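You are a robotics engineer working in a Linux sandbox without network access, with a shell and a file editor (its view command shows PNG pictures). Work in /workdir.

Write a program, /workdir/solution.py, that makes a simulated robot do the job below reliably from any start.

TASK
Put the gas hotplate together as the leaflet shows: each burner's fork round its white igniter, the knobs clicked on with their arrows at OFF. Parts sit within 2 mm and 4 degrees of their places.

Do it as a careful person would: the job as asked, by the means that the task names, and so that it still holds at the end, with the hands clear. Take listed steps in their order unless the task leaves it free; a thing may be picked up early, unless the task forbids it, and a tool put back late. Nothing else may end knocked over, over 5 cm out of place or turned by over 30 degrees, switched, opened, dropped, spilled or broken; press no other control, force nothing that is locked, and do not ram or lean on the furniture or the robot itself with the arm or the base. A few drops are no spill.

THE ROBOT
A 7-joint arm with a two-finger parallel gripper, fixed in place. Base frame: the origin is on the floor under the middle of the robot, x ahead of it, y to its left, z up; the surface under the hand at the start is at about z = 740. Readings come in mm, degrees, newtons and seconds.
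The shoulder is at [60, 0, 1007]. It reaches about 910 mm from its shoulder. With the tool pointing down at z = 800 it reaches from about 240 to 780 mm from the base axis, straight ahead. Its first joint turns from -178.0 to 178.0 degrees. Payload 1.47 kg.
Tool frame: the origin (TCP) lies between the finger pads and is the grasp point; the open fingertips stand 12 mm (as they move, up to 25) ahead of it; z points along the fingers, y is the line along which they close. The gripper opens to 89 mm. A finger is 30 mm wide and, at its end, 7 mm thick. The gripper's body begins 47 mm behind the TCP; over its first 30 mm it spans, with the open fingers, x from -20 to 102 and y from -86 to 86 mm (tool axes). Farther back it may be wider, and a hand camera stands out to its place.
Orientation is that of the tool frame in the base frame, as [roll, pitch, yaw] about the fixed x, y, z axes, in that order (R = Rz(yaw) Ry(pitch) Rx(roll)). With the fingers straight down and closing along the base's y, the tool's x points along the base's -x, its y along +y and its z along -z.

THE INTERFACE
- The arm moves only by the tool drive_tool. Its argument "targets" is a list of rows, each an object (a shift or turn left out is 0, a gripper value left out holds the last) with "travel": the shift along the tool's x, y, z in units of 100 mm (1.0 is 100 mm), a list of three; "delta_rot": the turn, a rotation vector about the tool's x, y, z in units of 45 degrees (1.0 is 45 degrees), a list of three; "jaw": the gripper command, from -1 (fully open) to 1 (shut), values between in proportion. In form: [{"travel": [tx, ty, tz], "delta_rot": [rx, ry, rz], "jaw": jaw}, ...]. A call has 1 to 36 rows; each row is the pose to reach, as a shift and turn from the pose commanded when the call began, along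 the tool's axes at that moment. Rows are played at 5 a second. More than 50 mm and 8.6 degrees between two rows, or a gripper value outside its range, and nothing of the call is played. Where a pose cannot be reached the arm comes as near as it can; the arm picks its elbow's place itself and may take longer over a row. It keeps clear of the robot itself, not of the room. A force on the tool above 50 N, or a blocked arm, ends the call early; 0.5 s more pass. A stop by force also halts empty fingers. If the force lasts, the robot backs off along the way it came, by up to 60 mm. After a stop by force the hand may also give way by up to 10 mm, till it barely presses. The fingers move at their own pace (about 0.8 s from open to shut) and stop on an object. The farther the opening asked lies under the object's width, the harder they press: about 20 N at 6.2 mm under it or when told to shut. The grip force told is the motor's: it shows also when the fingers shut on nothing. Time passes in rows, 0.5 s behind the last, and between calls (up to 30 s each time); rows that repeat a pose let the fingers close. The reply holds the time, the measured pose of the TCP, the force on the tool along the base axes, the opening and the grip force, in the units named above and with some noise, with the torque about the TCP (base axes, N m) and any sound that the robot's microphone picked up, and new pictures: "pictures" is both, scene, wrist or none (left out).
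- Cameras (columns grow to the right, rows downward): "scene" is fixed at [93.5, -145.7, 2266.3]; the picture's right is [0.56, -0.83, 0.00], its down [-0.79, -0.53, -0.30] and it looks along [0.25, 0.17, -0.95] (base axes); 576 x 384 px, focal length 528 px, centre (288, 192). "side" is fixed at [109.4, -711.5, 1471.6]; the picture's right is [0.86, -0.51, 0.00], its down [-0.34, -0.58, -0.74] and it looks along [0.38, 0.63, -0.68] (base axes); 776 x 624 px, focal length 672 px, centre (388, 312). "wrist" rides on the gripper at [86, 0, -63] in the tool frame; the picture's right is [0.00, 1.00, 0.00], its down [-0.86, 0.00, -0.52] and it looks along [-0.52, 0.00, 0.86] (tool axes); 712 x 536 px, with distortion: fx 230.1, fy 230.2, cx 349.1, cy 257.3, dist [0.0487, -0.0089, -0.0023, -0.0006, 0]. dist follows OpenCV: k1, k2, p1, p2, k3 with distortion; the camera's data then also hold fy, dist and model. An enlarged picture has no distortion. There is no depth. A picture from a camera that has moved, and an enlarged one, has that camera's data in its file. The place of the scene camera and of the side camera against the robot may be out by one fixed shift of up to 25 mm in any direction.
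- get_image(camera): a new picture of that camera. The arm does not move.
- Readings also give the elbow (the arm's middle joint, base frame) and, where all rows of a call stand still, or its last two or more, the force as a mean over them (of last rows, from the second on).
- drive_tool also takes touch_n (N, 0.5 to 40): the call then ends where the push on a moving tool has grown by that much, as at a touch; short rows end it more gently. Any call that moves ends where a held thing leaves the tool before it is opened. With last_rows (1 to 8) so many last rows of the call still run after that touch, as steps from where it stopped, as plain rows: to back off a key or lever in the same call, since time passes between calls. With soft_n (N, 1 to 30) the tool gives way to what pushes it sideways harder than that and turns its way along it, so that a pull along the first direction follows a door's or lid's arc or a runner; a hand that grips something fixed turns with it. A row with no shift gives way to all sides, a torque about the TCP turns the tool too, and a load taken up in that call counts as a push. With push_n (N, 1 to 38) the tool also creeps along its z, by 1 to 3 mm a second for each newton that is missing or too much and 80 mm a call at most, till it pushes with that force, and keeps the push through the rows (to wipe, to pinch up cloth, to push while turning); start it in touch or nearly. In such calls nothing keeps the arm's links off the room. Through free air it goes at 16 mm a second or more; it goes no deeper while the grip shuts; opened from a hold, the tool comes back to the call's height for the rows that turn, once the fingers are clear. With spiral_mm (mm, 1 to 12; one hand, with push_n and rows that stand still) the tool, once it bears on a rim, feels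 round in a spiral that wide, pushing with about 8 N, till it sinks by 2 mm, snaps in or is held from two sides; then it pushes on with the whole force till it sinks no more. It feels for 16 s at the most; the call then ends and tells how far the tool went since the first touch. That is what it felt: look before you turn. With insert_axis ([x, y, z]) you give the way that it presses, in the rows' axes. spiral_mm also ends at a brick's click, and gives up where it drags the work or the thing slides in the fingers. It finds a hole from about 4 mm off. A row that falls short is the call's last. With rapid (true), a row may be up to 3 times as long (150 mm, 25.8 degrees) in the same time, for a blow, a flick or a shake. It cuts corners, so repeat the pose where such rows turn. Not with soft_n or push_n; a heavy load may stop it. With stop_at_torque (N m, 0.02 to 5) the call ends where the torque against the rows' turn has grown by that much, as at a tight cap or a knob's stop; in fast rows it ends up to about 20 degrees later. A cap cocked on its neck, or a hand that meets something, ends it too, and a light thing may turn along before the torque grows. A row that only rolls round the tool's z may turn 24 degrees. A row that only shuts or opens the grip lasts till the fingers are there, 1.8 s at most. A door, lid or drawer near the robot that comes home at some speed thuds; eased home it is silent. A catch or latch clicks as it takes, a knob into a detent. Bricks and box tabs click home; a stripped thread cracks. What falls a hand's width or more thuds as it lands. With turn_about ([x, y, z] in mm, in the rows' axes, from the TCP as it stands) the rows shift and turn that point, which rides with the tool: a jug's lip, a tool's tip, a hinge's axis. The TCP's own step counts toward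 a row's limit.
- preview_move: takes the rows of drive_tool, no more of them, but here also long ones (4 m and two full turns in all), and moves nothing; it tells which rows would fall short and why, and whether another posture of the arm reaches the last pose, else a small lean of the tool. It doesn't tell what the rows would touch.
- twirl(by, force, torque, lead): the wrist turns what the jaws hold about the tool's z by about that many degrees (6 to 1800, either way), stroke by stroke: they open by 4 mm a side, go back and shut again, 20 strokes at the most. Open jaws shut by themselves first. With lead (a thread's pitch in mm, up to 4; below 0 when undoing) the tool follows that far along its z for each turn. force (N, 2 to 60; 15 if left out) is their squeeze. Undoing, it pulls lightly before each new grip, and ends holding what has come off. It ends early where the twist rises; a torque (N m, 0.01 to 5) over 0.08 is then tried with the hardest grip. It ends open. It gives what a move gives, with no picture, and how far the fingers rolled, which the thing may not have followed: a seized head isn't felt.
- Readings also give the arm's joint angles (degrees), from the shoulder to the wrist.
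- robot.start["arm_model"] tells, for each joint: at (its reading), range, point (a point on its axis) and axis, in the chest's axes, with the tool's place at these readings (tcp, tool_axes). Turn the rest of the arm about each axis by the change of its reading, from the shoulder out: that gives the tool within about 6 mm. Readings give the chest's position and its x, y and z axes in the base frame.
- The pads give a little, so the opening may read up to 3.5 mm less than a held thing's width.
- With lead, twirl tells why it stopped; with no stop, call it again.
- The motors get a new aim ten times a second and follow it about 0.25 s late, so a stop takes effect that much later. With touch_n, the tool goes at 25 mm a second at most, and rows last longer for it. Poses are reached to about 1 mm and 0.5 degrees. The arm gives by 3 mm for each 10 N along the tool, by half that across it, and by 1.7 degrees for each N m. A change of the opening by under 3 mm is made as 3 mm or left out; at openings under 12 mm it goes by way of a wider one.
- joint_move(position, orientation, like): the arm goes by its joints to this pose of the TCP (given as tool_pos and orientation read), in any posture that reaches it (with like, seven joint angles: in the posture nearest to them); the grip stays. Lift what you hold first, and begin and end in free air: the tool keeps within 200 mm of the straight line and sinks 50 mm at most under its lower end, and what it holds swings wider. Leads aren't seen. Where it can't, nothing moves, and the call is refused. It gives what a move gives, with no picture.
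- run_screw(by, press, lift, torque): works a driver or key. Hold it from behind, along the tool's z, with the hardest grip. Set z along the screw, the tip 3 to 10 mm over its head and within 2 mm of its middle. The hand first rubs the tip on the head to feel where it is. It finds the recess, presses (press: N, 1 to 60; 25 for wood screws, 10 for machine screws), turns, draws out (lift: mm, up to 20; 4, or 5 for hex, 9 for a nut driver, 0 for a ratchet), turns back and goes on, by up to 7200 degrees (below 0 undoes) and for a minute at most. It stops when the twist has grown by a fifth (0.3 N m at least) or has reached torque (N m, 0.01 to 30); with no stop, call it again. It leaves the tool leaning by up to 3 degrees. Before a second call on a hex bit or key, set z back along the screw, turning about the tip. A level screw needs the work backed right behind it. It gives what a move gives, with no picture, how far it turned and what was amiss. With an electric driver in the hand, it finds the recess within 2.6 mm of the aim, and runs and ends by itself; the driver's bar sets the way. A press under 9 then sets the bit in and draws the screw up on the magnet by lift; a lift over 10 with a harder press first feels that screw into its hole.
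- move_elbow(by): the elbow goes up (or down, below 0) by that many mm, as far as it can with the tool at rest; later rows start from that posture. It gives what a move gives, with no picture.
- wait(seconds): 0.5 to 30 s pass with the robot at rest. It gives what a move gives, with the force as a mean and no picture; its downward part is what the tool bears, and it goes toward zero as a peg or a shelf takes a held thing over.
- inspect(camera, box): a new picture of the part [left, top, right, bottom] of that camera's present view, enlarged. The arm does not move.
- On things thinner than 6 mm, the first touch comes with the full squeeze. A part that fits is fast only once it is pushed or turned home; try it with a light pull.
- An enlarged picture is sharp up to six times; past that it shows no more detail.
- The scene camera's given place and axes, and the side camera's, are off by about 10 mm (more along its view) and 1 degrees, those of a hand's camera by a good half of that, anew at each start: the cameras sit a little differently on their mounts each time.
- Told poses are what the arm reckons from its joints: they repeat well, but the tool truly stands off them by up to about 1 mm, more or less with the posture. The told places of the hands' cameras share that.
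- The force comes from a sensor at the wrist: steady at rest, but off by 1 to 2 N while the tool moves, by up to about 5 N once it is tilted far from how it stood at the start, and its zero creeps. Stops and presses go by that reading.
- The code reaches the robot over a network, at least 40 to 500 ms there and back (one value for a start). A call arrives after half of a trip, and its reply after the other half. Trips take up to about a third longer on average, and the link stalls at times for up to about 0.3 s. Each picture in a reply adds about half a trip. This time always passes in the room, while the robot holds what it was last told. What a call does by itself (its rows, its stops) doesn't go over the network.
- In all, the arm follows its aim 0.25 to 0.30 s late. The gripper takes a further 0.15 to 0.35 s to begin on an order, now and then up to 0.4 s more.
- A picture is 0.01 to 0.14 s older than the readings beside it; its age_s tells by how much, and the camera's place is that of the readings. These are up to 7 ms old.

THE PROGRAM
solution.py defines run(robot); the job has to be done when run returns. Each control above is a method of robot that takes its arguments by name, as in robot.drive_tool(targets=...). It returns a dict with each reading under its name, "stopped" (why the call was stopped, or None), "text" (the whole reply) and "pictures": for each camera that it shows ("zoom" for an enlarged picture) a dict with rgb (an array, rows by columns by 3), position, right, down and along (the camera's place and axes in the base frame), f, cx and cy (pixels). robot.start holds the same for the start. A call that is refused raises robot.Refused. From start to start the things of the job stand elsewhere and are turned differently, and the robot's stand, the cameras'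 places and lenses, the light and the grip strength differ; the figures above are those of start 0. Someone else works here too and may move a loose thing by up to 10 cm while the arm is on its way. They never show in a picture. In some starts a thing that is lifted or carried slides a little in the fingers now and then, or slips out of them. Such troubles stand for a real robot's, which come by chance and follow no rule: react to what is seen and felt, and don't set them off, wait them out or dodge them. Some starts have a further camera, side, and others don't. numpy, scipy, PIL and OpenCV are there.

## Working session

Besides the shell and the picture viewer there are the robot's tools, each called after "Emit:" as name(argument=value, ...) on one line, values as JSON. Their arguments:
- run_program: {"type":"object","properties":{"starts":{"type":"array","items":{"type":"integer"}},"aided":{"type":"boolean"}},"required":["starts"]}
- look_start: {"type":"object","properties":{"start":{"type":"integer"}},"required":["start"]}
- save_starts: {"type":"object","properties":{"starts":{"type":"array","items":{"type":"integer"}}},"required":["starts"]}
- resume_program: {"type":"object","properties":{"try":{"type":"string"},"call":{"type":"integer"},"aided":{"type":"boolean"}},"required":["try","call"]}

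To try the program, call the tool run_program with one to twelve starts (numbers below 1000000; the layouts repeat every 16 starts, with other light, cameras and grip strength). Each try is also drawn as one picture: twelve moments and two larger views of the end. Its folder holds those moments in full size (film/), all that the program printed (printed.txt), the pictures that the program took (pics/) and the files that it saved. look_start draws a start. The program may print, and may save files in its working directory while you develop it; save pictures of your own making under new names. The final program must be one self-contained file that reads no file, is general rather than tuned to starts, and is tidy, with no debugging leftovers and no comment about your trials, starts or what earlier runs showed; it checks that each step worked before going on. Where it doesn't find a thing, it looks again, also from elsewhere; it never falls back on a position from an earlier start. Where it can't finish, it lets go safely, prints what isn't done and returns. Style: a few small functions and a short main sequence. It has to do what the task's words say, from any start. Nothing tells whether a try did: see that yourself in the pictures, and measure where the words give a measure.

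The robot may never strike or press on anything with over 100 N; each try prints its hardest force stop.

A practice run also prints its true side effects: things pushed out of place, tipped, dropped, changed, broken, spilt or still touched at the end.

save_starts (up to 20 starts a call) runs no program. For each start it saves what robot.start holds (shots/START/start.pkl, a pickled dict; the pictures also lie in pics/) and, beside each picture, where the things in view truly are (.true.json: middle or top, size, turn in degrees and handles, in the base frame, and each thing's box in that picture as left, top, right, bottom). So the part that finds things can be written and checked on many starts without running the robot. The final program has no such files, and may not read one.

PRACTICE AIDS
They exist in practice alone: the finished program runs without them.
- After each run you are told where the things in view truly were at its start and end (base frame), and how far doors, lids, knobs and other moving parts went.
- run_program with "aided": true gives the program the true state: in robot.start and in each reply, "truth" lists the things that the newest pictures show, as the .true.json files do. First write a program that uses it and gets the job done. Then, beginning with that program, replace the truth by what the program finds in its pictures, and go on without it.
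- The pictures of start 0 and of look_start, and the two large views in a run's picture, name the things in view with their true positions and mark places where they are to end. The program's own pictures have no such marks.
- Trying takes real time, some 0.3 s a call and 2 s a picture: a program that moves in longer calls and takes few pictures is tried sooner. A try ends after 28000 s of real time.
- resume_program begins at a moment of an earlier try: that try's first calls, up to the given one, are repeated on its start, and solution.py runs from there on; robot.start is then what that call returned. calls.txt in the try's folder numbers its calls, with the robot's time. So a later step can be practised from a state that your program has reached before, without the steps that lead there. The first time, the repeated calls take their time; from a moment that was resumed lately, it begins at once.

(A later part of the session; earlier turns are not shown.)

```bash
cd /workdir && ls && wc -l src/*.py && cat build.sh && cat src/a_geometry.py src/b_parts.py src/c_arm.py
```

```text
__pycache__
build.sh
cal1.pkl
cal1b.pkl
cases.pkl
dbg
dev.py
devlib.py
geo.py
lg.sh
m.py
mkcases.py
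pics
rec.sh
refine.py
runs
sheet.py
shots
show.py
solution.py
src
src_v15
src_v17
src_v18
start0
t1.py
t10.py
t11.py
t12.py
t13.py
t14.py
t15.py
t16.py
t17.py
t18.py
t19.py
t2.py
t20.py
t21.py
t22.py
t23.py
t24.py
t25.py
t26.out
t26.pkl
t26.py
t26all.pkl
t27.py
t28.py
t29.py
t3.py
t30.err
t30.out
t30.py
t31.py
t32.py
t33.py
t34.py
t4.py
t5.py
t6.py
t7.py
t8.py
t9.py
v
   74 src/a_geometry.py
  187 src/b_parts.py
  139 src/c_arm.py
  210 src/d_vision.py
   98 src/e_survey.py
   74 src/f_job.py
  113 src/g_find.py
  159 src/g_hunt.py
  231 src/h_handle.py
  121 src/i_main.py
 1406 total
#!/bin/bash
cd /workdir; cat src/[a-y]*.py "$@" > solution.py; python -m py_compile solution.py && wc -l solution.py
"""Puts the gas hotplate together, in the order of its leaflet.

The hand camera is calibrated on the hotplate. Each part is then found by its colour, measured by
fitting its known edges, picked up, measured again in the fingers, lowered on to its seat by touch
and checked. Lengths are in mm, angles in degrees; poses are 4 x 4 matrices.
"""
from contextlib import suppress
from dataclasses import dataclass
from functools import cached_property

import cv2
import numpy as np
from numpy.linalg import inv, norm
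from scipy.spatial.transform import Rotation

UP = np.array([0.0, 0.0, 1.0])


class Trouble(Exception):
    """A step did not work out."""


# ---------------------------------------------------------------- poses

def frame(*values):
    """The pose for a shift and a rotation vector: x, y, z, rx, ry, rz (0 where left out)."""
    return frames(np.r_[values, np.zeros(6 - len(values))])


def frames(values):
    """The same as frame, for an array of such rows."""
    poses = np.zeros(values.shape[:-1] + (4, 4))
    poses[..., :3, :3] = Rotation.from_rotvec(values[..., 3:], degrees=True).as_matrix()
    poses[..., :3, 3] = values[..., :3]
    poses[..., 3, 3] = 1
    return poses


def values_of(pose):
    """The inverse of frames."""
    turn = Rotation.from_matrix(pose[..., :3, :3]).as_rotvec(degrees=True)
    return np.concatenate([pose[..., :3, 3], turn], axis=-1)


def spin(angle):
    return frame(0, 0, 0, 0, 0, angle)


def raised(pose, by):
    return frame(0, 0, by) @ pose


def apply(pose, points):
    return np.asarray(points, float) @ np.swapaxes(pose[..., :3, :3], -1, -2) + pose[..., None, :3, 3]


def wrap(angle, period=360):
    return (angle + period / 2) % period - period / 2


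def heading(pose):
    """The turn about the vertical, read from the pose's y axis."""
    return np.degrees(np.arctan2(-pose[..., 0, 1], pose[..., 1, 1]))


def lean(pose):
    """The angle by which the pose's z axis is tipped from upright."""
    return np.degrees(np.arccos(np.clip(pose[..., 2, 2], -1, 1)))


def unit(vectors):
    return vectors / norm(vectors, axis=-1, keepdims=True)


# ---------------------------------------------------------------- the hotplate and its parts
# A shape is a list of edge samples. Each holds four corners of the solid's cross-section (the one
# that stands out most, as seen from the camera, makes the edge), the edge's direction, its shade
# (1 where the solid is brighter than what lies beside it, -1 where darker, 0 if unknown) and the
# side from which it is seen.

TOP, BOTH, BOTTOM = 1, 0, -1


def samples(points, along, section, side, shade):
    out = np.cross(along, UP)
    corners = [points + way * out + z * UP for way, z in (section * 4)[:4]]
    return np.stack(corners + [along, np.tile((shade, side, 0), (len(along), 1))], axis=1)


def circle(section, side=BOTH, shade=0, hole=False, at=(0, 0)):
    """The outline of a turned solid, or of a hole in one; section lists (radius, height)."""
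    count = int(np.clip(section[0][0] * 3.1, 31, 101))
    angle = np.arange(count) * 2 * np.pi / count
    way = -1 if hole else 1
    along = way * np.c_[-np.sin(angle), np.cos(angle), 0 * angle]
    return samples(np.r_[at, 0.0], along, [(way * r, z) for r, z in section], side, shade)


def line(start, end, section, side, shade, step):
    """A straight edge with the solid on its left; section lists (way to the right, height)."""
    start, end = np.r_[start, 0.0], np.r_[end, 0.0]
    count = max(2, int(norm(end - start) / step))
    points = start + np.outer((np.arange(count) + 0.5) / count, end - start)
    return samples(points, np.tile(unit(end - start), (count, 1)), section, side, shade)


def bar(start, end, half, low, high, shade, step):
    """Both long edges of a level bar."""
    return np.vstack([line(a, b, [(half, low), (half, high)], BOTH, shade, step) for a, b in ((start, end), (end, start))])


def drip_ring(outer, inner):
    return np.vstack([circle([(outer, 0), (outer, 14)]), circle([(outer - 2, 14)], TOP, 1, hole=True),
                      circle([(inner + 1.2, 0), (inner, 7.5)], hole=True), circle([(inner + 2, 6.5)], TOP)])


def burner_body(flange, dot, top):
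    prongs = [bar((x, -flange - 1), (x, -flange - 11.5), 2.5, 14, 17.8, 1, 1) for x in (-6.4, 6.4)]
    tips = [line((x - 2, -flange - 12.1), (x + 2, -flange - 12.1), [(0, 14), (0, 17.8)], BOTH, 1, 1) for x in (-6.4, 6.4)]
    upper = [circle([(dot, top)], TOP, -1), circle([(flange, 17.8)], TOP)]
    lower = [circle([(flange - 2, 14)], BOTTOM), circle([(14, 1), (14, 13)], BOTTOM), circle([(9.4, 0)], BOTTOM, hole=True)]
    return np.vstack([circle([(flange - 2, 14), (flange, 16), (flange, 17.8)])] + upper + lower + prongs + tips)


def flame_ring(outer, inner, top, bore):
    return np.vstack([circle([(outer, 0), (outer, top)]), circle([(bore, 0), (inner, top)], hole=True),
                      circle([(outer, top)], TOP), circle([(inner, top)], TOP, hole=True),
                      circle([(outer, 0)], BOTTOM), circle([(bore, 0)], BOTTOM, hole=True)])


def cap(outer, boss, inner=None):
    edges = [circle([(outer, 6), (outer, 12), (outer - 2, 14)], BOTH, -1), circle([(outer - 2, 14)], TOP, 1),
             circle([(boss, 0)], BOTTOM), circle([(boss + 1, 0), (boss + 1, 6)], BOTTOM)]
    if inner:
        edges.append(circle([(inner, 0), (inner, 14)], hole=True))
    return np.vstack(edges)


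def grate(half):
    edges = []
    for x, y in ((1, 0), (0, 1), (-1, 0), (0, -1)):
        out, side = np.array([x, y]), np.array([-y, x])
        edges.append(bar(half * out - (half - 6) * side, half * out + (half - 6) * side, 3.3, 25.3, 31.5, -1, 7))
        edges.append(bar(32 * out, (half - 5) * out, 3.4, 58.3, 66, -1, 5))
        edges.append(circle([(4, 0), (4, 12)], BOTTOM, -1, at=half * (out + side))[::4])
    return np.vstack(edges)


def knob():
    arrow = [(0, 14.3), (-4.5, 5.5), (-1.9, 5.5), (-1.9, -2.8), (1.9, -2.8), (1.9, 5.5), (4.5, 5.5)]
    edges = [line(a, b, [(0, 27.1)], TOP, 1, 1) for a, b in zip(arrow, arrow[1:] + arrow[:1])]
    edges += [bar((0, -15), (0, 15), 5.7, 15, 25.8, 0, 3), bar((-4, 0), (4, 0), 16.4, 15, 25.8, 0, 2)]
    return np.vstack(edges + [circle([(17.9, 0), (17.9, 12), (15.9, 14)]), circle([(3.5, 0)], BOTTOM, 1, hole=True)])


@dataclass(eq=False)
class Part:
    """A part, in its own frame: the origin is the middle of its underside."""
    name: str
    shape: np.ndarray
    colour: str
    radii: tuple        # inner and outer radius of the face that shows this colour
    face: float         # that face's height
    hold: tuple         # where the fingertips go; they close along y
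    width: float        # the opening when it is held there
    waist: tuple        # a place (x, y, z) that can be gripped whichever way up it lies, and the opening there
    seat: tuple         # its place on the hotplate
    entry: float        # it may meet the hotplate from this far over its seat
    period: int = 0     # the least turn that leaves it the same; 0 for a round part
    gap: float = 0      # the fingers stop it this far over its seat
    pose: np.ndarray = None
    lost: bool = False
    clicked: bool = False
    done: bool = False
    steps: int = 0      # how often it has been looked for or handled

    def depth(self, points):
        """How far points (x, y) lie inside the face that shows the part's colour."""
        inner, outer = self.radii
        radius = norm(points, np.inf if self.period == 90 else 2, axis=-1)
        return np.minimum(outer - radius, radius - inner if inner else outer)

    @cached_property
    def face_points(self):
        grid = np.mgrid[-99.5:100:3, -99.5:100:3].reshape(2, -1).T
        return np.insert(grid[self.depth(grid) > 1], 2, self.face, axis=1)

    @cached_property
    def middle(self):
        return frame(0, 0, self.points[:, 2].max() / 2)

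    @cached_property
    def points(self):
        """Points all over the part."""
        return np.unique(np.vstack([self.shape[:, :4].reshape(-1, 3), self.face_points]).round(), axis=0)


# The hotplate's frame: the origin is on its top, under the large burner; y points away from the knobs.
DECK = 60
OUTLINE = [(-120, -194), (340, -194), (340, 116), (-120, 116)]
LARGE, SMALL = (0, 0), (235, 0)
PLATES = [(LARGE, 62), (SMALL, 40)]
IGNITERS = [(0, -57), (235, -35)]
STEMS = [(-50, -151), (50, -151), (235, -151)]
SOCKETS = [(x + i * half, j * half) for x, half in ((0, 97), (235, 78)) for i in (-1, 1) for j in (-1, 1)]
PLATE_EDGES = np.vstack([circle([(r - 0.2, 0), (r - 0.2, 3.8), (r - 1.4, 5)], shade=-1, at=at) for at, r in PLATES])
FITTING_EDGES = np.vstack([circle([(11, 0), (11, 6)], at=at) for at in SOCKETS]
                          + [circle([(8, 6)], at=at) for at in SOCKETS]
                          + [circle([(12, 0), (12, 3)], at=at) for at in STEMS])


def leaflet_parts():
    """The loose parts, in the order in which the leaflet puts them on."""
    return [
        Part("large drip ring", drip_ring(89, 62.4), "white", (63, 89), 9,
             (0, 87.4, 4), 3, (0, 74.8, 4, 28), (*LARGE, 0), 38),
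        Part("small drip ring", drip_ring(67.3, 40.8), "white", (41, 67), 9,
             (0, 65.4, 4), 3.5, (0, 52.6, 4, 29), (*SMALL, 0), 38),
        Part("large burner body", burner_body(50, 4.9, 31), "white", (0, 50), 18,
             (0, 0, 19.5), 18, (0, 0, 3, 27), (*LARGE, 5.5), 19, 360),
        Part("small burner body", burner_body(28, 12.5, 28.7), "white", (0, 28), 18,
             (0, 0, 19.5), 33, (0, 0, 3, 27), (*SMALL, 5.5), 19, 360),
        Part("inner flame crown", flame_ring(15.8, 10.6, 21, 10.4), "brass", (9.5, 16), 21,
             (0, 0, 6), 31, (0, 0, 10, 31), (*LARGE, 25.5), 12),
        Part("large flame ring", flame_ring(48.6, 37.3, 17, 39.5), "brass", (36.3, 48), 17,
             (0, 41.3, 3), 14, (0, 41.3, 7, 15), (*LARGE, 25.5), 22, gap=5),
        Part("small flame ring", flame_ring(26.9, 18.2, 17, 18), "brass", (17, 26.5), 17,
             (0, 0, 4), 53, (0, 0, 8, 53), (*SMALL, 25.5), 12),
        Part("inner burner disc", cap(18, 7.8), "black", (0, 18), 12,
             (0, 0, 4), 36, (0, 0, 8, 36), (*LARGE, 40.5), 7),
        Part("black ring cap", cap(50.8, 37, 35), "black", (35, 50), 12,
             (0, 41.2, 7), 19, (0, 41.2, 8, 20), (*LARGE, 36.5), 19),
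        Part("small burner disc", cap(29, 15.2), "black", (0, 29), 12,
             (0, 0, 4), 58, (0, 0, 8, 58), (*SMALL, 36.5), 7),
        Part("large grate", grate(97), "black", (94, 100), 29,
             (42, 0, 50.5), 7, (42, 0, 59, 7), (*LARGE, 0), 16, 90),
        Part("small grate", grate(78), "black", (75, 81), 29,
             (43, 0, 52.5), 7, (42, 0, 59, 7), (*SMALL, 0), 16, 90),
    ] + [Part("red gas knob", knob(), "red", (0, 18), 14,
              (0, 0, 14.5), 12, (0, 0, 7, 36), (*at, 3), 14, 360) for at in STEMS]


TILTS = np.array([0, 12, 20, 26, 32, 38, 44])


def grips(part):
    """The tool's poses on a part's hold: by turn about the part, by side of the camera, by tilt (camera up)."""
    turns = [90] if part.colour == "red" else range(0, 360, 90 if part.period == 90 else 10)
    tilted = [frame(-max(15 - tilt / 2, 5), 0, 0, 0, tilt) @ frame(15, 0, -tip_depth(part.width)) for tilt in TILTS]
    return np.array([[spin(turn) @ frame(*part.hold, 0, 0, side) @ frame(0, 0, 0, 180) @ tilted for side in (180, 0)]
                     for turn in turns])


def waist_grips(part, bite):
    """The tool's poses on a part's waist, from every side; the fingertips go so far beyond it."""
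    *place, width = part.waist
    pitched = np.array([frame(0, 0, 0, 0, pitch) for pitch in range(0, 360, 10)]) @ frame(0, 0, bite - tip_depth(width))
    return np.vstack([spin(turn) @ frame(*place, 0, 0, side) @ pitched
                      for turn in range(0, 360, 90 if part.period == 90 else 15) for side in (180, 0)])


# ---------------------------------------------------------------- the arm

SHOULDER = np.array([60.0, 0.0, 1007.0])
WIDEST = 89


def tip_depth(width):
    """How far the fingertips stand ahead of the TCP: they swing on links of 55 mm."""
    return np.sqrt(55 ** 2 - (width / 2 - 8.9) ** 2) - 29.5


def hand_boxes(width):
    """The fingers and the gripper's body as boxes (least corner, greatest corner) in the tool frame."""
    gap, tip = width / 2, tip_depth(width)
    finger = np.array([[(-15, gap, tip - 39), (15, gap + 7, tip)],
                       [(-8, gap, tip - 39), (8, gap + 13, tip - 11)],
                       [(-17, gap, tip - 55), (17, gap + 28, tip - 36)],
                       [(-17, gap, -95), (17, min(gap + 65, 86), tip - 55)]])
    return np.vstack([finger, np.sort(finger * (1, -1, 1), axis=1), [[(-20, -50, -170), (20, 50, -47)]]])


def hand_points(width):
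    """Points all over the hand, with its camera and the wrist."""
    mounts = [[(68, -20, -95), (108, 20, -42)], [(-60, -17, -130), (-20, 17, -75)], [(-48, -48, -290), (48, 48, -130)]]
    grids = [np.meshgrid(*map(np.linspace, low, high, np.minimum((high - low) // 10 + 2, 5).astype(int)))
             for low, high in np.vstack([hand_boxes(width), mounts])]
    return np.vstack([np.reshape(grid, (3, -1)).T for grid in grids])


def bearing(pose):
    """The direction from the shoulder to a pose."""
    return np.degrees(np.arctan2(pose[..., 1, 3], pose[..., 0, 3] - SHOULDER[0]))


def wrist_roll(tool):
    """0 where the camera is on the hand's far side. The last joint cannot pass 180."""
    return wrap(heading(tool) + 180 - bearing(tool))


def hand_pose(point, roll=0, tilt=0):
    """The tool pointing down at a point, at this wrist roll, then tilted with its camera up."""
    at = frame(*point)
    return at @ spin(bearing(at) + roll) @ frame(0, 0, 0, 180) @ frame(0, 0, 0, 0, tilt)


def between(start, goal, step):
    """Poses from the start to a goal that is turned little against it."""
    change = values_of(inv(start) @ goal)
    count = int(max(norm(change[:3]) / step, norm(change[3:]) / 7.5)) + 1
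    return list(start @ frames(np.outer(np.arange(1, count + 1) / count, change)))


def strain(tool):
    """What tool poses cost the arm: near full stretch, at the end of the roll, or with a straight wrist."""
    along = tool[..., :3, 2]
    flange = tool[..., :3, 3] - 247 * along - SHOULDER
    outward = unit(flange - along * np.sum(flange * along, axis=-1, keepdims=True))
    wrist = flange - 76 * outward
    reach = norm(wrist, axis=-1)
    droop = np.arccos(np.clip((reach ** 2 + 352 ** 2 - 298 ** 2) / (2 * 352 * reach), -1, 1))[..., None]
    forearm = unit(wrist) * np.cos(droop) - unit(UP - unit(wrist) * unit(wrist)[..., 2:]) * np.sin(droop)
    bend = np.degrees(np.arccos(np.clip(np.sum(forearm * along, axis=-1), -1, 1)))
    return (np.maximum(reach - 600, 0) * 0.5 + np.maximum(reach - 635, 0) * 20 + np.maximum(200 - reach, 0)
            + np.maximum(abs(wrist_roll(tool)) - 125, 0) ** 2 * 0.05 + np.maximum(30 - bend, 0) * 2)


class Arm:
    """Drives the tool through poses given in the base frame."""

    def __init__(self, robot):
        self.robot, self.heard = robot, ""
        self.note(robot.start)
        self.aim = self.pose

    def command(self, control, **arguments):
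        try:
            self.note(control(**arguments))
        except self.robot.Refused as refusal:
            raise Trouble(f"the robot refused a move: {refusal}") from refusal

    def note(self, reply):
        self.reply = reply
        self.heard += reply.get("heard", "")
        self.width = reply["width"]
        self.pose = frame(*reply["tool_pos"])
        self.pose[:3, :3] = Rotation.from_euler("xyz", reply["orientation"], degrees=True).as_matrix()

    def play(self, poses, opening=None, **options):
        """One call, one row a pose. Tells whether it ran to its end."""
        steps = values_of(inv(self.aim) @ np.array(poses))
        rows = [{"travel": (step[:3] / 100).tolist(), "delta_rot": (step[3:] / 45).tolist()} for step in steps]
        if opening is not None:
            rows = [dict(row, jaw=float(np.clip(1 - 2 * opening / WIDEST, -1, 1))) for row in rows]
        self.command(self.robot.drive_tool, targets=rows, **options)
        complete = not self.reply["stopped"] and not any(key.startswith("out of reach") for key in self.reply)
        self.aim = poses[-1] @ frames(values_of(inv(poses[-1]) @ self.pose) / 4) if complete else self.pose
        return complete

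    def path(self, goal, step):
        """Poses on the straight line to the goal, turning the way that the last joint allows."""
        start, joint = self.aim, self.reply["joint angles"][6]
        roll = wrap(wrist_roll(start) + joint) - joint
        turn = wrist_roll(goal) - roll + wrap(bearing(goal) - bearing(start))
        if abs(wrap(turn)) < 15:
            turn = wrap(turn)
        rest = values_of(inv(start) @ spin(-turn) @ goal)[3:]
        shift = goal[:3, 3] - start[:3, 3]
        count = int(max(norm(shift) / step, (abs(turn) + norm(rest)) / 7.5)) + 1
        poses = []
        for share in np.arange(1, count + 1) / count:
            poses.append(spin(share * turn) @ start @ frame(0, 0, 0, *share * rest))
            poses[-1][:3, 3] = start[:3, 3] + share * shift
        return poses

    def follow(self, poses, opening=None, **options):
        return all(self.play(poses[k:k + 36], opening, **options) for k in range(0, len(poses), 36))

    def go(self, goal, opening=None, step=40, **options):
        return self.follow(between(self.aim, goal, step), opening, **options)

    def insist(self, complete):
        if not complete:
            raise Trouble(f"the arm did not get to its goal: {self.reply['stopped'] or 'out of reach'}")

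    def is_twisted(self):
        """Whether the arm has drifted from its plain posture: elbow up, wrist bent down."""
        _, _, upper_arm, _, forearm, wrist, _ = self.reply["joint angles"]
        return max(abs(upper_arm), abs(forearm)) > 50 or wrist < 10

    def untwist(self, goal):
        orientation = Rotation.from_matrix(goal[:3, :3]).as_euler("xyz", degrees=True)
        self.command(self.robot.joint_move, position=goal[:3, 3].tolist(), orientation=orientation.tolist(),
                     like=[float(bearing(goal)), -20, 0, 115, 0, 85, 0])
        self.aim = self.pose

    def set_fingers(self, opening):
        self.play([self.aim] * 3, opening)
```

```bash
cd /workdir && cat src/d_vision.py src/e_survey.py src/f_job.py
```

```text
# ---------------------------------------------------------------- measuring with the hand camera

class View:
    """An enlarged (and so undistorted) picture, with the pose of the hand that took it."""

    def __init__(self, picture, eye):
        self.rgb = picture["rgb"].astype(np.float32)
        self.focal, self.centre = picture["f"], np.array([picture["cx"], picture["cy"]])
        self.eye, self.width = eye, eye.arm.width
        self.tool = told_pose(picture) @ inv(eye.told_mount)
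        self.tool[:3, 3] = eye.arm.pose[:3, 3]
        bluish = self.rgb[(self.rgb[..., 2] > 1.2 * self.rgb[..., 0]) & (self.rgb[..., 2] > 60)]
        if len(bluish) > self.rgb[..., 0].size / 10:
            eye.table_colour = np.median(bluish, axis=0)
        self.table_colour = eye.table_colour

    @property
    def camera(self):
        return self.tool @ self.eye.mount

    def pixels(self, points):
        local = (points - self.camera[:3, 3]) @ self.camera[:3, :3]
        return self.centre + self.focal * local[..., :2] / np.maximum(local[..., 2:], 1)

    def sample(self, image, points, border=cv2.BORDER_CONSTANT):
        """What an image that is laid over the picture holds at a table of points."""
        return cv2.remap(image, self.pixels(points).astype(np.float32), None, cv2.INTER_LINEAR, borderMode=border)

    def colours(self, points, blur=0.8):
        """The colours at a table of points; blur is in pixels."""
        return self.sample(cv2.GaussianBlur(self.rgb, (0, 0), blur), points, cv2.BORDER_REPLICATE)

    def unhidden(self):
        """An image that is 1 where the picture is not covered by the hand."""
        size = np.array(self.rgb.shape[1::-1])
        pixels = np.dstack(np.meshgrid(*[(np.arange(80) + 0.5) * length / 80 for length in size]))
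        rays = np.insert((pixels - self.centre) / self.focal, 2, 1, axis=-1)
        return cv2.resize(np.float32(self.shows(apply(self.camera, 300 * rays))), size)

    def covered(self, points):
        """An image that is 1 where a cloud of points, some 3 mm apart, covers the picture."""
        image = np.zeros(self.rgb.shape[:2], np.float32)
        radii = 2.5 * self.focal / norm(points - self.camera[:3, 3], axis=1)
        for column, row, radius in np.c_[np.clip(self.pixels(points), -999, 9999), radii].round().astype(int).tolist():
            cv2.circle(image, (column, row), radius, 1, -1)
        return image

    def shows(self, points):
        """Which points lie in the picture and not behind the hand."""
        pixels = self.pixels(points)
        free = np.all((pixels > 4) & (pixels < np.array(self.rgb.shape[1::-1]) - 5), axis=-1)
        lens = self.eye.mount[:3, 3]
        rays = (points - self.tool[:3, 3]) @ self.tool[:3, :3] - lens + 1e-9
        for low, high in hand_boxes(self.width):
            near, far = (low - 1.5 - lens) / rays, (high + 1.5 - lens) / rays
            enter, leave = np.minimum(near, far).max(axis=-1), np.maximum(near, far).min(axis=-1)
            free &= (enter > leave) | (enter > 1)
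        return free

    def edges(self, shape, poses):
        """Where a shape's edges lie as seen from here, the directions across them, and which face the camera."""
        lens = apply(inv(poses), [self.camera[:3, 3]])
        above = np.where(lens[..., 2] > shape[:, 0, 2], 1, -1)
        across = unit(np.cross(shape[:, 0] - lens, shape[:, 4])) * above[..., None]
        outermost = np.einsum("nkd,...nd->...nk", shape[:, :4], across).argmax(axis=-1)
        return (apply(poses, shape[np.arange(len(shape)), outermost]), across @ np.swapaxes(poses[..., :3, :3], -1, -2),
                above * shape[:, 5, 1] >= 0)

    def contrast(self, points, across, shade, scale):
        """How strong an edge is at each of a table of points, between samples about scale mm to its sides."""
        pixel = norm(points.mean(axis=(0, 1)) - self.camera[:3, 3]) / self.focal
        half = max(scale, 1.3 * pixel)
        beside = np.hstack([points - half * across, points + half * across])
        inner, outer = np.split(self.colours(beside, 0.6 * half / pixel), 2, axis=1)
        step = (inner - outer) * (0.8 + 80 / (15 + np.maximum(inner, outer).max(axis=-1, keepdims=True)))
        return norm(step, axis=-1) * (shade * step.sum(axis=-1) >= 0)


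def told_pose(picture):
    pose = frame(*picture["position"])
    pose[:3, :3] = Rotation.from_matrix(np.c_[picture["right"], picture["down"], picture["along"]]).as_matrix()
    return pose


class Eye:
    """The hand camera. Its mount is its pose in the tool frame."""

    def __init__(self, robot, arm):
        self.robot, self.arm = robot, arm
        picture = robot.start["pictures"]["wrist"]
        self.lens = np.array([[picture["f"], 0, picture["cx"]], [0, picture.get("fy", picture["f"]), picture["cy"]], [0, 0, 1]])
        self.distortion = np.array(picture.get("dist", np.zeros(5)), float)
        self.size = np.array(picture["rgb"].shape[1::-1])
        self.mount = self.told_mount = inv(arm.pose) @ told_pose(picture)
        self.table_colour = np.array([90.0, 115.0, 150.0])

    def look(self, points=None):
        """A picture that takes in these points, or the whole view."""
        middle = half = self.size / 2
        if points is not None:
            local = apply(inv(self.arm.pose @ self.mount), points)
            rays = np.clip(local / np.maximum(local[:, 2:], 1), -1.7, 1.7)
            pixels = cv2.projectPoints(rays, np.zeros(3), np.zeros(3), self.lens, self.distortion)[0][:, 0]
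            low, high = np.clip(pixels.min(axis=0), 0, self.size), np.clip(pixels.max(axis=0), 0, self.size)
            half = half * np.clip(np.max((high - low) / self.size) * 1.1, 1 / 7, 1)
            middle = np.clip((low + high) / 2, half, self.size - half)
        box = np.r_[middle - half, middle + half].round().astype(int).tolist()
        return View(self.robot.inspect(camera="wrist", box=box)["pictures"]["zoom"], self)


def extent(shape, pose, margin):
    """Points round a shape, to frame a picture of it."""
    points = shape[:, :4].reshape(-1, 3)[::3]
    return apply(pose, np.vstack([points + margin * np.array(way) for way in ((1, 0, 0), (-1, 0, 0), (0, 1, 0), (0, -1, 0))]))


def edge_score(shape, views, poses, scale):
    """For each pose, how well the shape's edges fall on edges of the pictures."""
    total = 0
    for view in views:
        points, _, facing = view.edges(shape, poses[0])
        seen = facing & view.shows(points)
        if seen.any():
            strength = view.contrast(*view.edges(shape[seen], poses)[:2], shape[seen, 5, 0], scale)
            total = total + np.sum(strength / (strength + 40), axis=1)
    return total + np.zeros(len(poses))


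def search(shape, views, pose, spread, pivot):
    """The best pose within about a spread of this one, by random trials that close in."""
    random = np.random.default_rng(0)
    shape = shape[random.permutation(len(shape))[:220]]
    levers = norm(shape[:, 0] - pivot[:3, 3], axis=1).mean() * np.pi / 180
    reach = np.max(spread * [1, 1, 1, levers, levers, levers])
    trials, size = np.zeros((1, 6)), reach
    while True:
        trials = trials[np.arange(500) % len(trials)]
        trials[20:] += random.normal(size=(480, 6)) * np.minimum(spread, size / np.r_[1, 1, 1, levers, levers, levers])
        poses = pose @ pivot @ frames(trials) @ inv(pivot)
        score = edge_score(shape, views, poses, max(size / 3, 0.3)) - 0.5 * np.sum((trials / spread) ** 2, axis=1)
        trials = trials[np.argsort(-score)[:20]]
        if size < 0.5:
            return pose @ pivot @ frames(trials[0]) @ inv(pivot)
        size *= 0.55


def edge_offsets(shape, view, pose, reach):
    """For each edge sample in view: its place, the direction across it, the way to the picture's edge, a weight."""
    points, across, facing = view.edges(shape, pose)
    seen = facing & view.shows(points)
    points, across, ways = points[seen], across[seen], np.linspace(-reach, reach, 31)
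    if not seen.any():
        return points, across, np.zeros(0), np.zeros(0)
    strength = view.contrast(points[:, None] + ways[:, None] * across[:, None], across[:, None], shape[seen, 5, :1], reach / 8)
    left, mid, right = strength[:, :-2], strength[:, 1:-1], strength[:, 2:]
    peaks = mid * (mid >= left) * (mid > right)
    rows, best = np.arange(len(points)), np.argmax(peaks * np.exp(-(ways[1:-1] / reach) ** 2), axis=1)
    left, mid, right, peak = (a[rows, best] for a in (left, mid, right, peaks))
    fraction = np.clip(0.5 * (right - left) / np.maximum(2 * mid - left - right, 1e-6), -1, 1)
    return points, across, ways[best + 1] + fraction * (ways[1] - ways[0]), peak ** 2 / (peak ** 2 + 15 ** 2)


def motion_rows(points, across, pose):
    """How far edges move across themselves for small shifts and turns about a pose."""
    across = across @ pose[:3, :3]
    return np.hstack([across, np.radians(np.cross(apply(inv(pose), points), across))])


def robust_step(rows, offsets, weights, scale, spread, so_far):
    """The change that best closes the offsets, ignoring stray ones; the total change is expected within spread."""
    step = np.zeros(len(spread))
    for _ in range(6):
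        weight = weights / (1 + ((offsets - rows @ step) / scale) ** 2) / 0.6 ** 2
        step = np.linalg.solve((rows.T * weight) @ rows + np.diag(spread ** -2.0),
                               (rows.T * weight) @ offsets - so_far / spread ** 2)
    return step


def fit(shape, views, pose, spread, pivot=np.eye(4)):
    """A shape's pose, and the share of its edges that the pictures confirm.

    spread tells how far off the given pose may be: three shifts and three turns, in the pivot's frame."""
    spread = np.maximum(spread, 1e-3)
    found = search(shape, views, pose, spread, pivot)
    for reach in (1.5, 1.0, 0.8, 0.8):
        points, across, offsets, weights = map(np.concatenate, zip(*[edge_offsets(shape, v, found, reach) for v in views]))
        rows = motion_rows(points, across, found @ pivot)
        step = robust_step(rows, offsets, weights, reach / 4, spread, values_of(inv(pose @ pivot) @ found @ pivot))
        found = found @ pivot @ frames(step) @ inv(pivot)
    confirmed = np.sum(weights * (abs(offsets - rows @ step) < 0.4))
    return found, confirmed / max(len(weights), len(shape) / 4)


def calibrate(eye, views, base):
    """Fits the camera's mount and the hotplate's pose together to views of its two plates."""
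    spread, start = np.array([50, 50, 20, 0.05, 0.05, 20, 8, 8, 8, 1.5, 1.5, 1.5]), base
    for reach in (14, 10, 6, 4, 2.5, 1.5, 1.2):
        rows, offsets, weights = [], [], []
        for view in views:
            points, across, offset, weight = edge_offsets(PLATE_EDGES, view, base, reach)
            rows.append(np.hstack([motion_rows(points, across, base), -motion_rows(points, across, view.camera)]))
            offsets.append(offset)
            weights.append(weight)
        rows, offsets, weights = map(np.concatenate, (rows, offsets, weights))
        so_far = np.r_[values_of(inv(start) @ base), values_of(inv(eye.told_mount) @ eye.mount)]
        step = robust_step(rows, offsets, weights, reach / 2.5, spread, so_far)
        base, eye.mount = base @ frames(step[:6]), eye.mount @ frames(step[6:])
    return base, np.mean(weights * (abs(offsets - rows @ step) < 0.8))


# ---------------------------------------------------------------- finding things on the table
# A map is an array over the table, with a row for each y and a column for each x.

CELL = 2
LEAFLET_SLOPE = 2.5
CORNER = np.array([100, -860])
MAP = CORNER + CELL * np.dstack(np.meshgrid(np.arange(510), np.arange(860))).astype(float)


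def cells(points):
    """The maps' column and row under each point."""
    return np.clip(np.rint((points[..., :2] - CORNER) / CELL), 0, np.array(MAP.shape[1::-1]) - 1).astype(np.int32)


def ramp(values, zero, one):
    return np.clip((values - zero) / (one - zero), 0, 1)


def tints(colours):
    """How much colours, given as shares of the table's, look like the table and like each kind of part."""
    red, green, blue = np.moveaxis(colours, -1, 0)
    warmth, redness = (red - blue) / (red + blue + 0.1), ramp((red - green) / (red + green + 0.1), 0.3, 0.5)
    neutral = ramp(warmth, 0.45, 0.33)
    return {"table": ramp(warmth, 0.1, 0.06) * ramp(green, 0.3, 0.5),
            "white": ramp(warmth + 0.15 * (green - 1), 0.05, 0.11) * ramp(green, 0.45, 0.65) * neutral,
            "cream": ramp(warmth, 0.1, 0.16) * ramp(green, 1, 1.25) * neutral,
            "black": ramp(green + 0.27 * ramp(warmth, 0.12, 0.02), 0.65, 0.4) * neutral,
            "brass": (1 - neutral) * (1 - redness) * ramp(green, 0.25, 0.45),
            "red": redness}


def tint_maps(views, height):
    """Maps of the tints at this height, with the uneven light taken out; 0 where no picture reaches."""
    points = np.dstack([MAP, np.full(MAP.shape[:2], height)])
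    total, weights, coarse = 1e-6, 1e-6, points[2::5, 2::5]
    for view in views:
        weight = view.shows(coarse) * unit(coarse - view.camera[:3, 3])[..., 2] ** 6
        weight = cv2.resize(cv2.erode(weight, np.ones((3, 3))), MAP.shape[1::-1])[..., None]
        total, weights = total + weight * view.colours(points, 0.5) / view.table_colour, weights + weight
    colours = np.float32(total / weights)
    bare = np.float32((colours[..., :1] < 1.25 * colours[..., 2:]) & (abs(colours[..., 1:2] - 1.05) < 0.35))
    table = (cv2.blur(colours * bare, (70, 70)) + 0.02) / (cv2.blur(bare, (70, 70))[..., None] + 0.02)
    return {name: tint * (weights[..., 0] > 1e-4) for name, tint in tints(colours / table).items()}


def match(inside, outside, depth, size, period):
    """The place and turn at which an outline best has one map inside it and the other round it, and its score.

    depth tells for points (x, y) how far inside the outline they lie."""
    steps = np.arange(-(size // CELL) - 8, size // CELL + 9) * CELL
    grid = np.dstack([*np.meshgrid(steps, steps), np.zeros((len(steps),) * 2)])
    best = -1, None
    for turn in range(0, period or 1, 4):
        inward = depth((grid @ spin(turn)[:3, :3])[..., :2])
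        score = 1
        for layer, zone in ((inside, inward > 0), (outside, (inward < -4) & (inward > -12))):
            score = score * cv2.filter2D(np.float32(layer), -1, np.float32(zone / zone.sum()))
        _, peak, _, (column, row) = cv2.minMaxLoc(score)
        if peak > best[0]:
            best = peak, frame(*MAP[row, column], 0, 0, 0, turn)
    return best


def deck_depth(points):
    """How far points lie inside the hotplate's bare top."""
    low, high = np.array(OUTLINE[0]), np.array(OUTLINE[2])
    rim = np.minimum(points - low, high - points).min(axis=-1)
    return np.min([rim] + [norm(points - at, axis=-1) - radius for at, radius in PLATES], axis=0)


def find_hotplate(views, height):
    cream = tint_maps(views, height)["cream"]
    score, pose = match(cream, 1 - cream, deck_depth, 400, 360)
    if score < 0.5:
        raise Trouble("the hotplate is not to be seen")
    return raised(pose, height)


def find_part(part, views, floor, free):
    """Where a part lies on a surface, looked for where the map free is set. None if it is not there."""
    looks = tint_maps(views, floor + part.face)
    score, pose = match(looks[part.colour] * free, (1 - looks[part.colour] + looks["table"]) / 2,
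                        part.depth, int(part.radii[1] * 1.5), part.period % 360)
    return raised(pose, floor) if score > 0.4 else None


def table_and_leaflet(views, base):
    """A map of the table's top round the hotplate, and one of how high the leaflet stands over it."""
    blue = tint_maps(views, base[2, 3] - DECK)["table"] > 0.5
    blue = cv2.morphologyEx(np.uint8(blue), cv2.MORPH_OPEN, np.ones((15, 15)))
    top = cv2.fillConvexPoly(np.zeros_like(blue), cv2.convexHull(cv2.findNonZero(blue)), 1)
    cv2.fillConvexPoly(top, cells(apply(base, np.c_[OUTLINE, np.zeros(4)])), 0)
    paper = cv2.morphologyEx(top & ~blue, cv2.MORPH_OPEN, np.ones((110, 15)))
    paper[MAP[..., 0] < base[0, 3] + 200] = 0
    behind = np.maximum.accumulate(cv2.dilate(paper, np.ones((15, 9))), axis=1)
    return top & ~behind, np.minimum(np.cumsum(behind, axis=1) * CELL * LEAFLET_SLOPE, 400)


# ---------------------------------------------------------------- moving about

TABLE = 740
CLEARANCE = 16
SAG = 0.13      # a load may droop by this share of its distance from the fingers


def depth_in(heights, points):
    """How deep points lie under a map of heights."""
    column, row = np.moveaxis(cells(points), -1, 0)
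    return heights[row, column] - points[..., 2]


class Job:
    """What is known of the hotplate, its parts and the table, and what the hand holds."""

    def __init__(self, robot):
        self.arm = Arm(robot)
        self.eye = Eye(robot, self.arm)
        self.parts = leaflet_parts()
        self.base = None        # the hotplate's pose
        self.floor = TABLE
        self.table = self.leaflet = np.zeros(MAP.shape[:2])
        self.load = None        # the part in the fingers
        self.held = None        # its pose in the tool frame
        self.random = np.random.default_rng(0)

    def seat(self, part):
        return self.base @ frame(*part.seat)

    def on_table(self, points):
        column, row = np.moveaxis(cells(points), -1, 0)
        return self.table[row, column].all()

    def hotplate_cells(self):
        return cells(apply(self.base, np.c_[OUTLINE, np.zeros(4)]))

    def heights(self, margin, leave_out=()):
        """A map of how high things stand within a margin of each place."""
        if self.base is None:
            return np.full(MAP.shape[:2], TABLE + DECK + 100.0)
        heights = np.full(MAP.shape[:2], self.floor, np.float32)
        cv2.fillConvexPoly(heights, self.hotplate_cells(), self.floor + DECK)
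        fittings = [(*at, top) for places, top in ((IGNITERS, 37), ([LARGE, SMALL] + STEMS, 18), (SOCKETS, 6)) for at in places]
        points = np.vstack([apply(self.base, fittings)] + [apply(part.pose, part.points) for part in self.parts
                                                           if part.pose is not None and part not in leave_out])
        np.maximum.at(heights, tuple(cells(points).T[::-1]), points[:, 2])
        round_patch = cv2.getStructuringElement(cv2.MORPH_ELLIPSE, (2 * (margin // CELL) + 1,) * 2)
        return np.maximum(cv2.dilate(heights, round_patch), self.floor + self.leaflet)


def travel(job, goal, opening=None):
    """Takes the hand, with what it holds, up, over everything on the way, and down to the goal."""
    arm = job.arm
    points = hand_points(max(arm.width, opening or 0))
    if job.load:
        load = apply(job.held, job.load.points)
        points = np.vstack([points, load + SAG * norm(load[:, :2], axis=1, keepdims=True) * UP])
    path = np.array([arm.aim] + arm.path(goal, 28))
    needs = np.maximum(depth_in(job.heights(24, [job.load]), apply(path, points)).max(axis=1) + CLEARANCE, 0)
    apart = abs(np.subtract.outer(np.arange(len(path)), np.arange(len(path))))
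    lifts = np.max(needs - 25 * np.maximum(apart - 1, 0), axis=1)
    path = [raised(pose, lift) for pose, lift in zip(path, lifts)]
    arm.insist(arm.follow(between(arm.aim, path[0], 25) + path + between(path[-1], goal, 25) + [goal] * 2, opening))


def untwist(job):
    """Goes up into free air, and there back to the arm's plain posture."""
    angle = np.radians(bearing(job.arm.aim))
    rest = SHOULDER + (420 * np.cos(angle), 420 * np.sin(angle), 60)
    travel(job, frame(*rest - job.arm.aim[:3, 3]) @ job.arm.aim)
    job.arm.untwist(hand_pose(rest))
```

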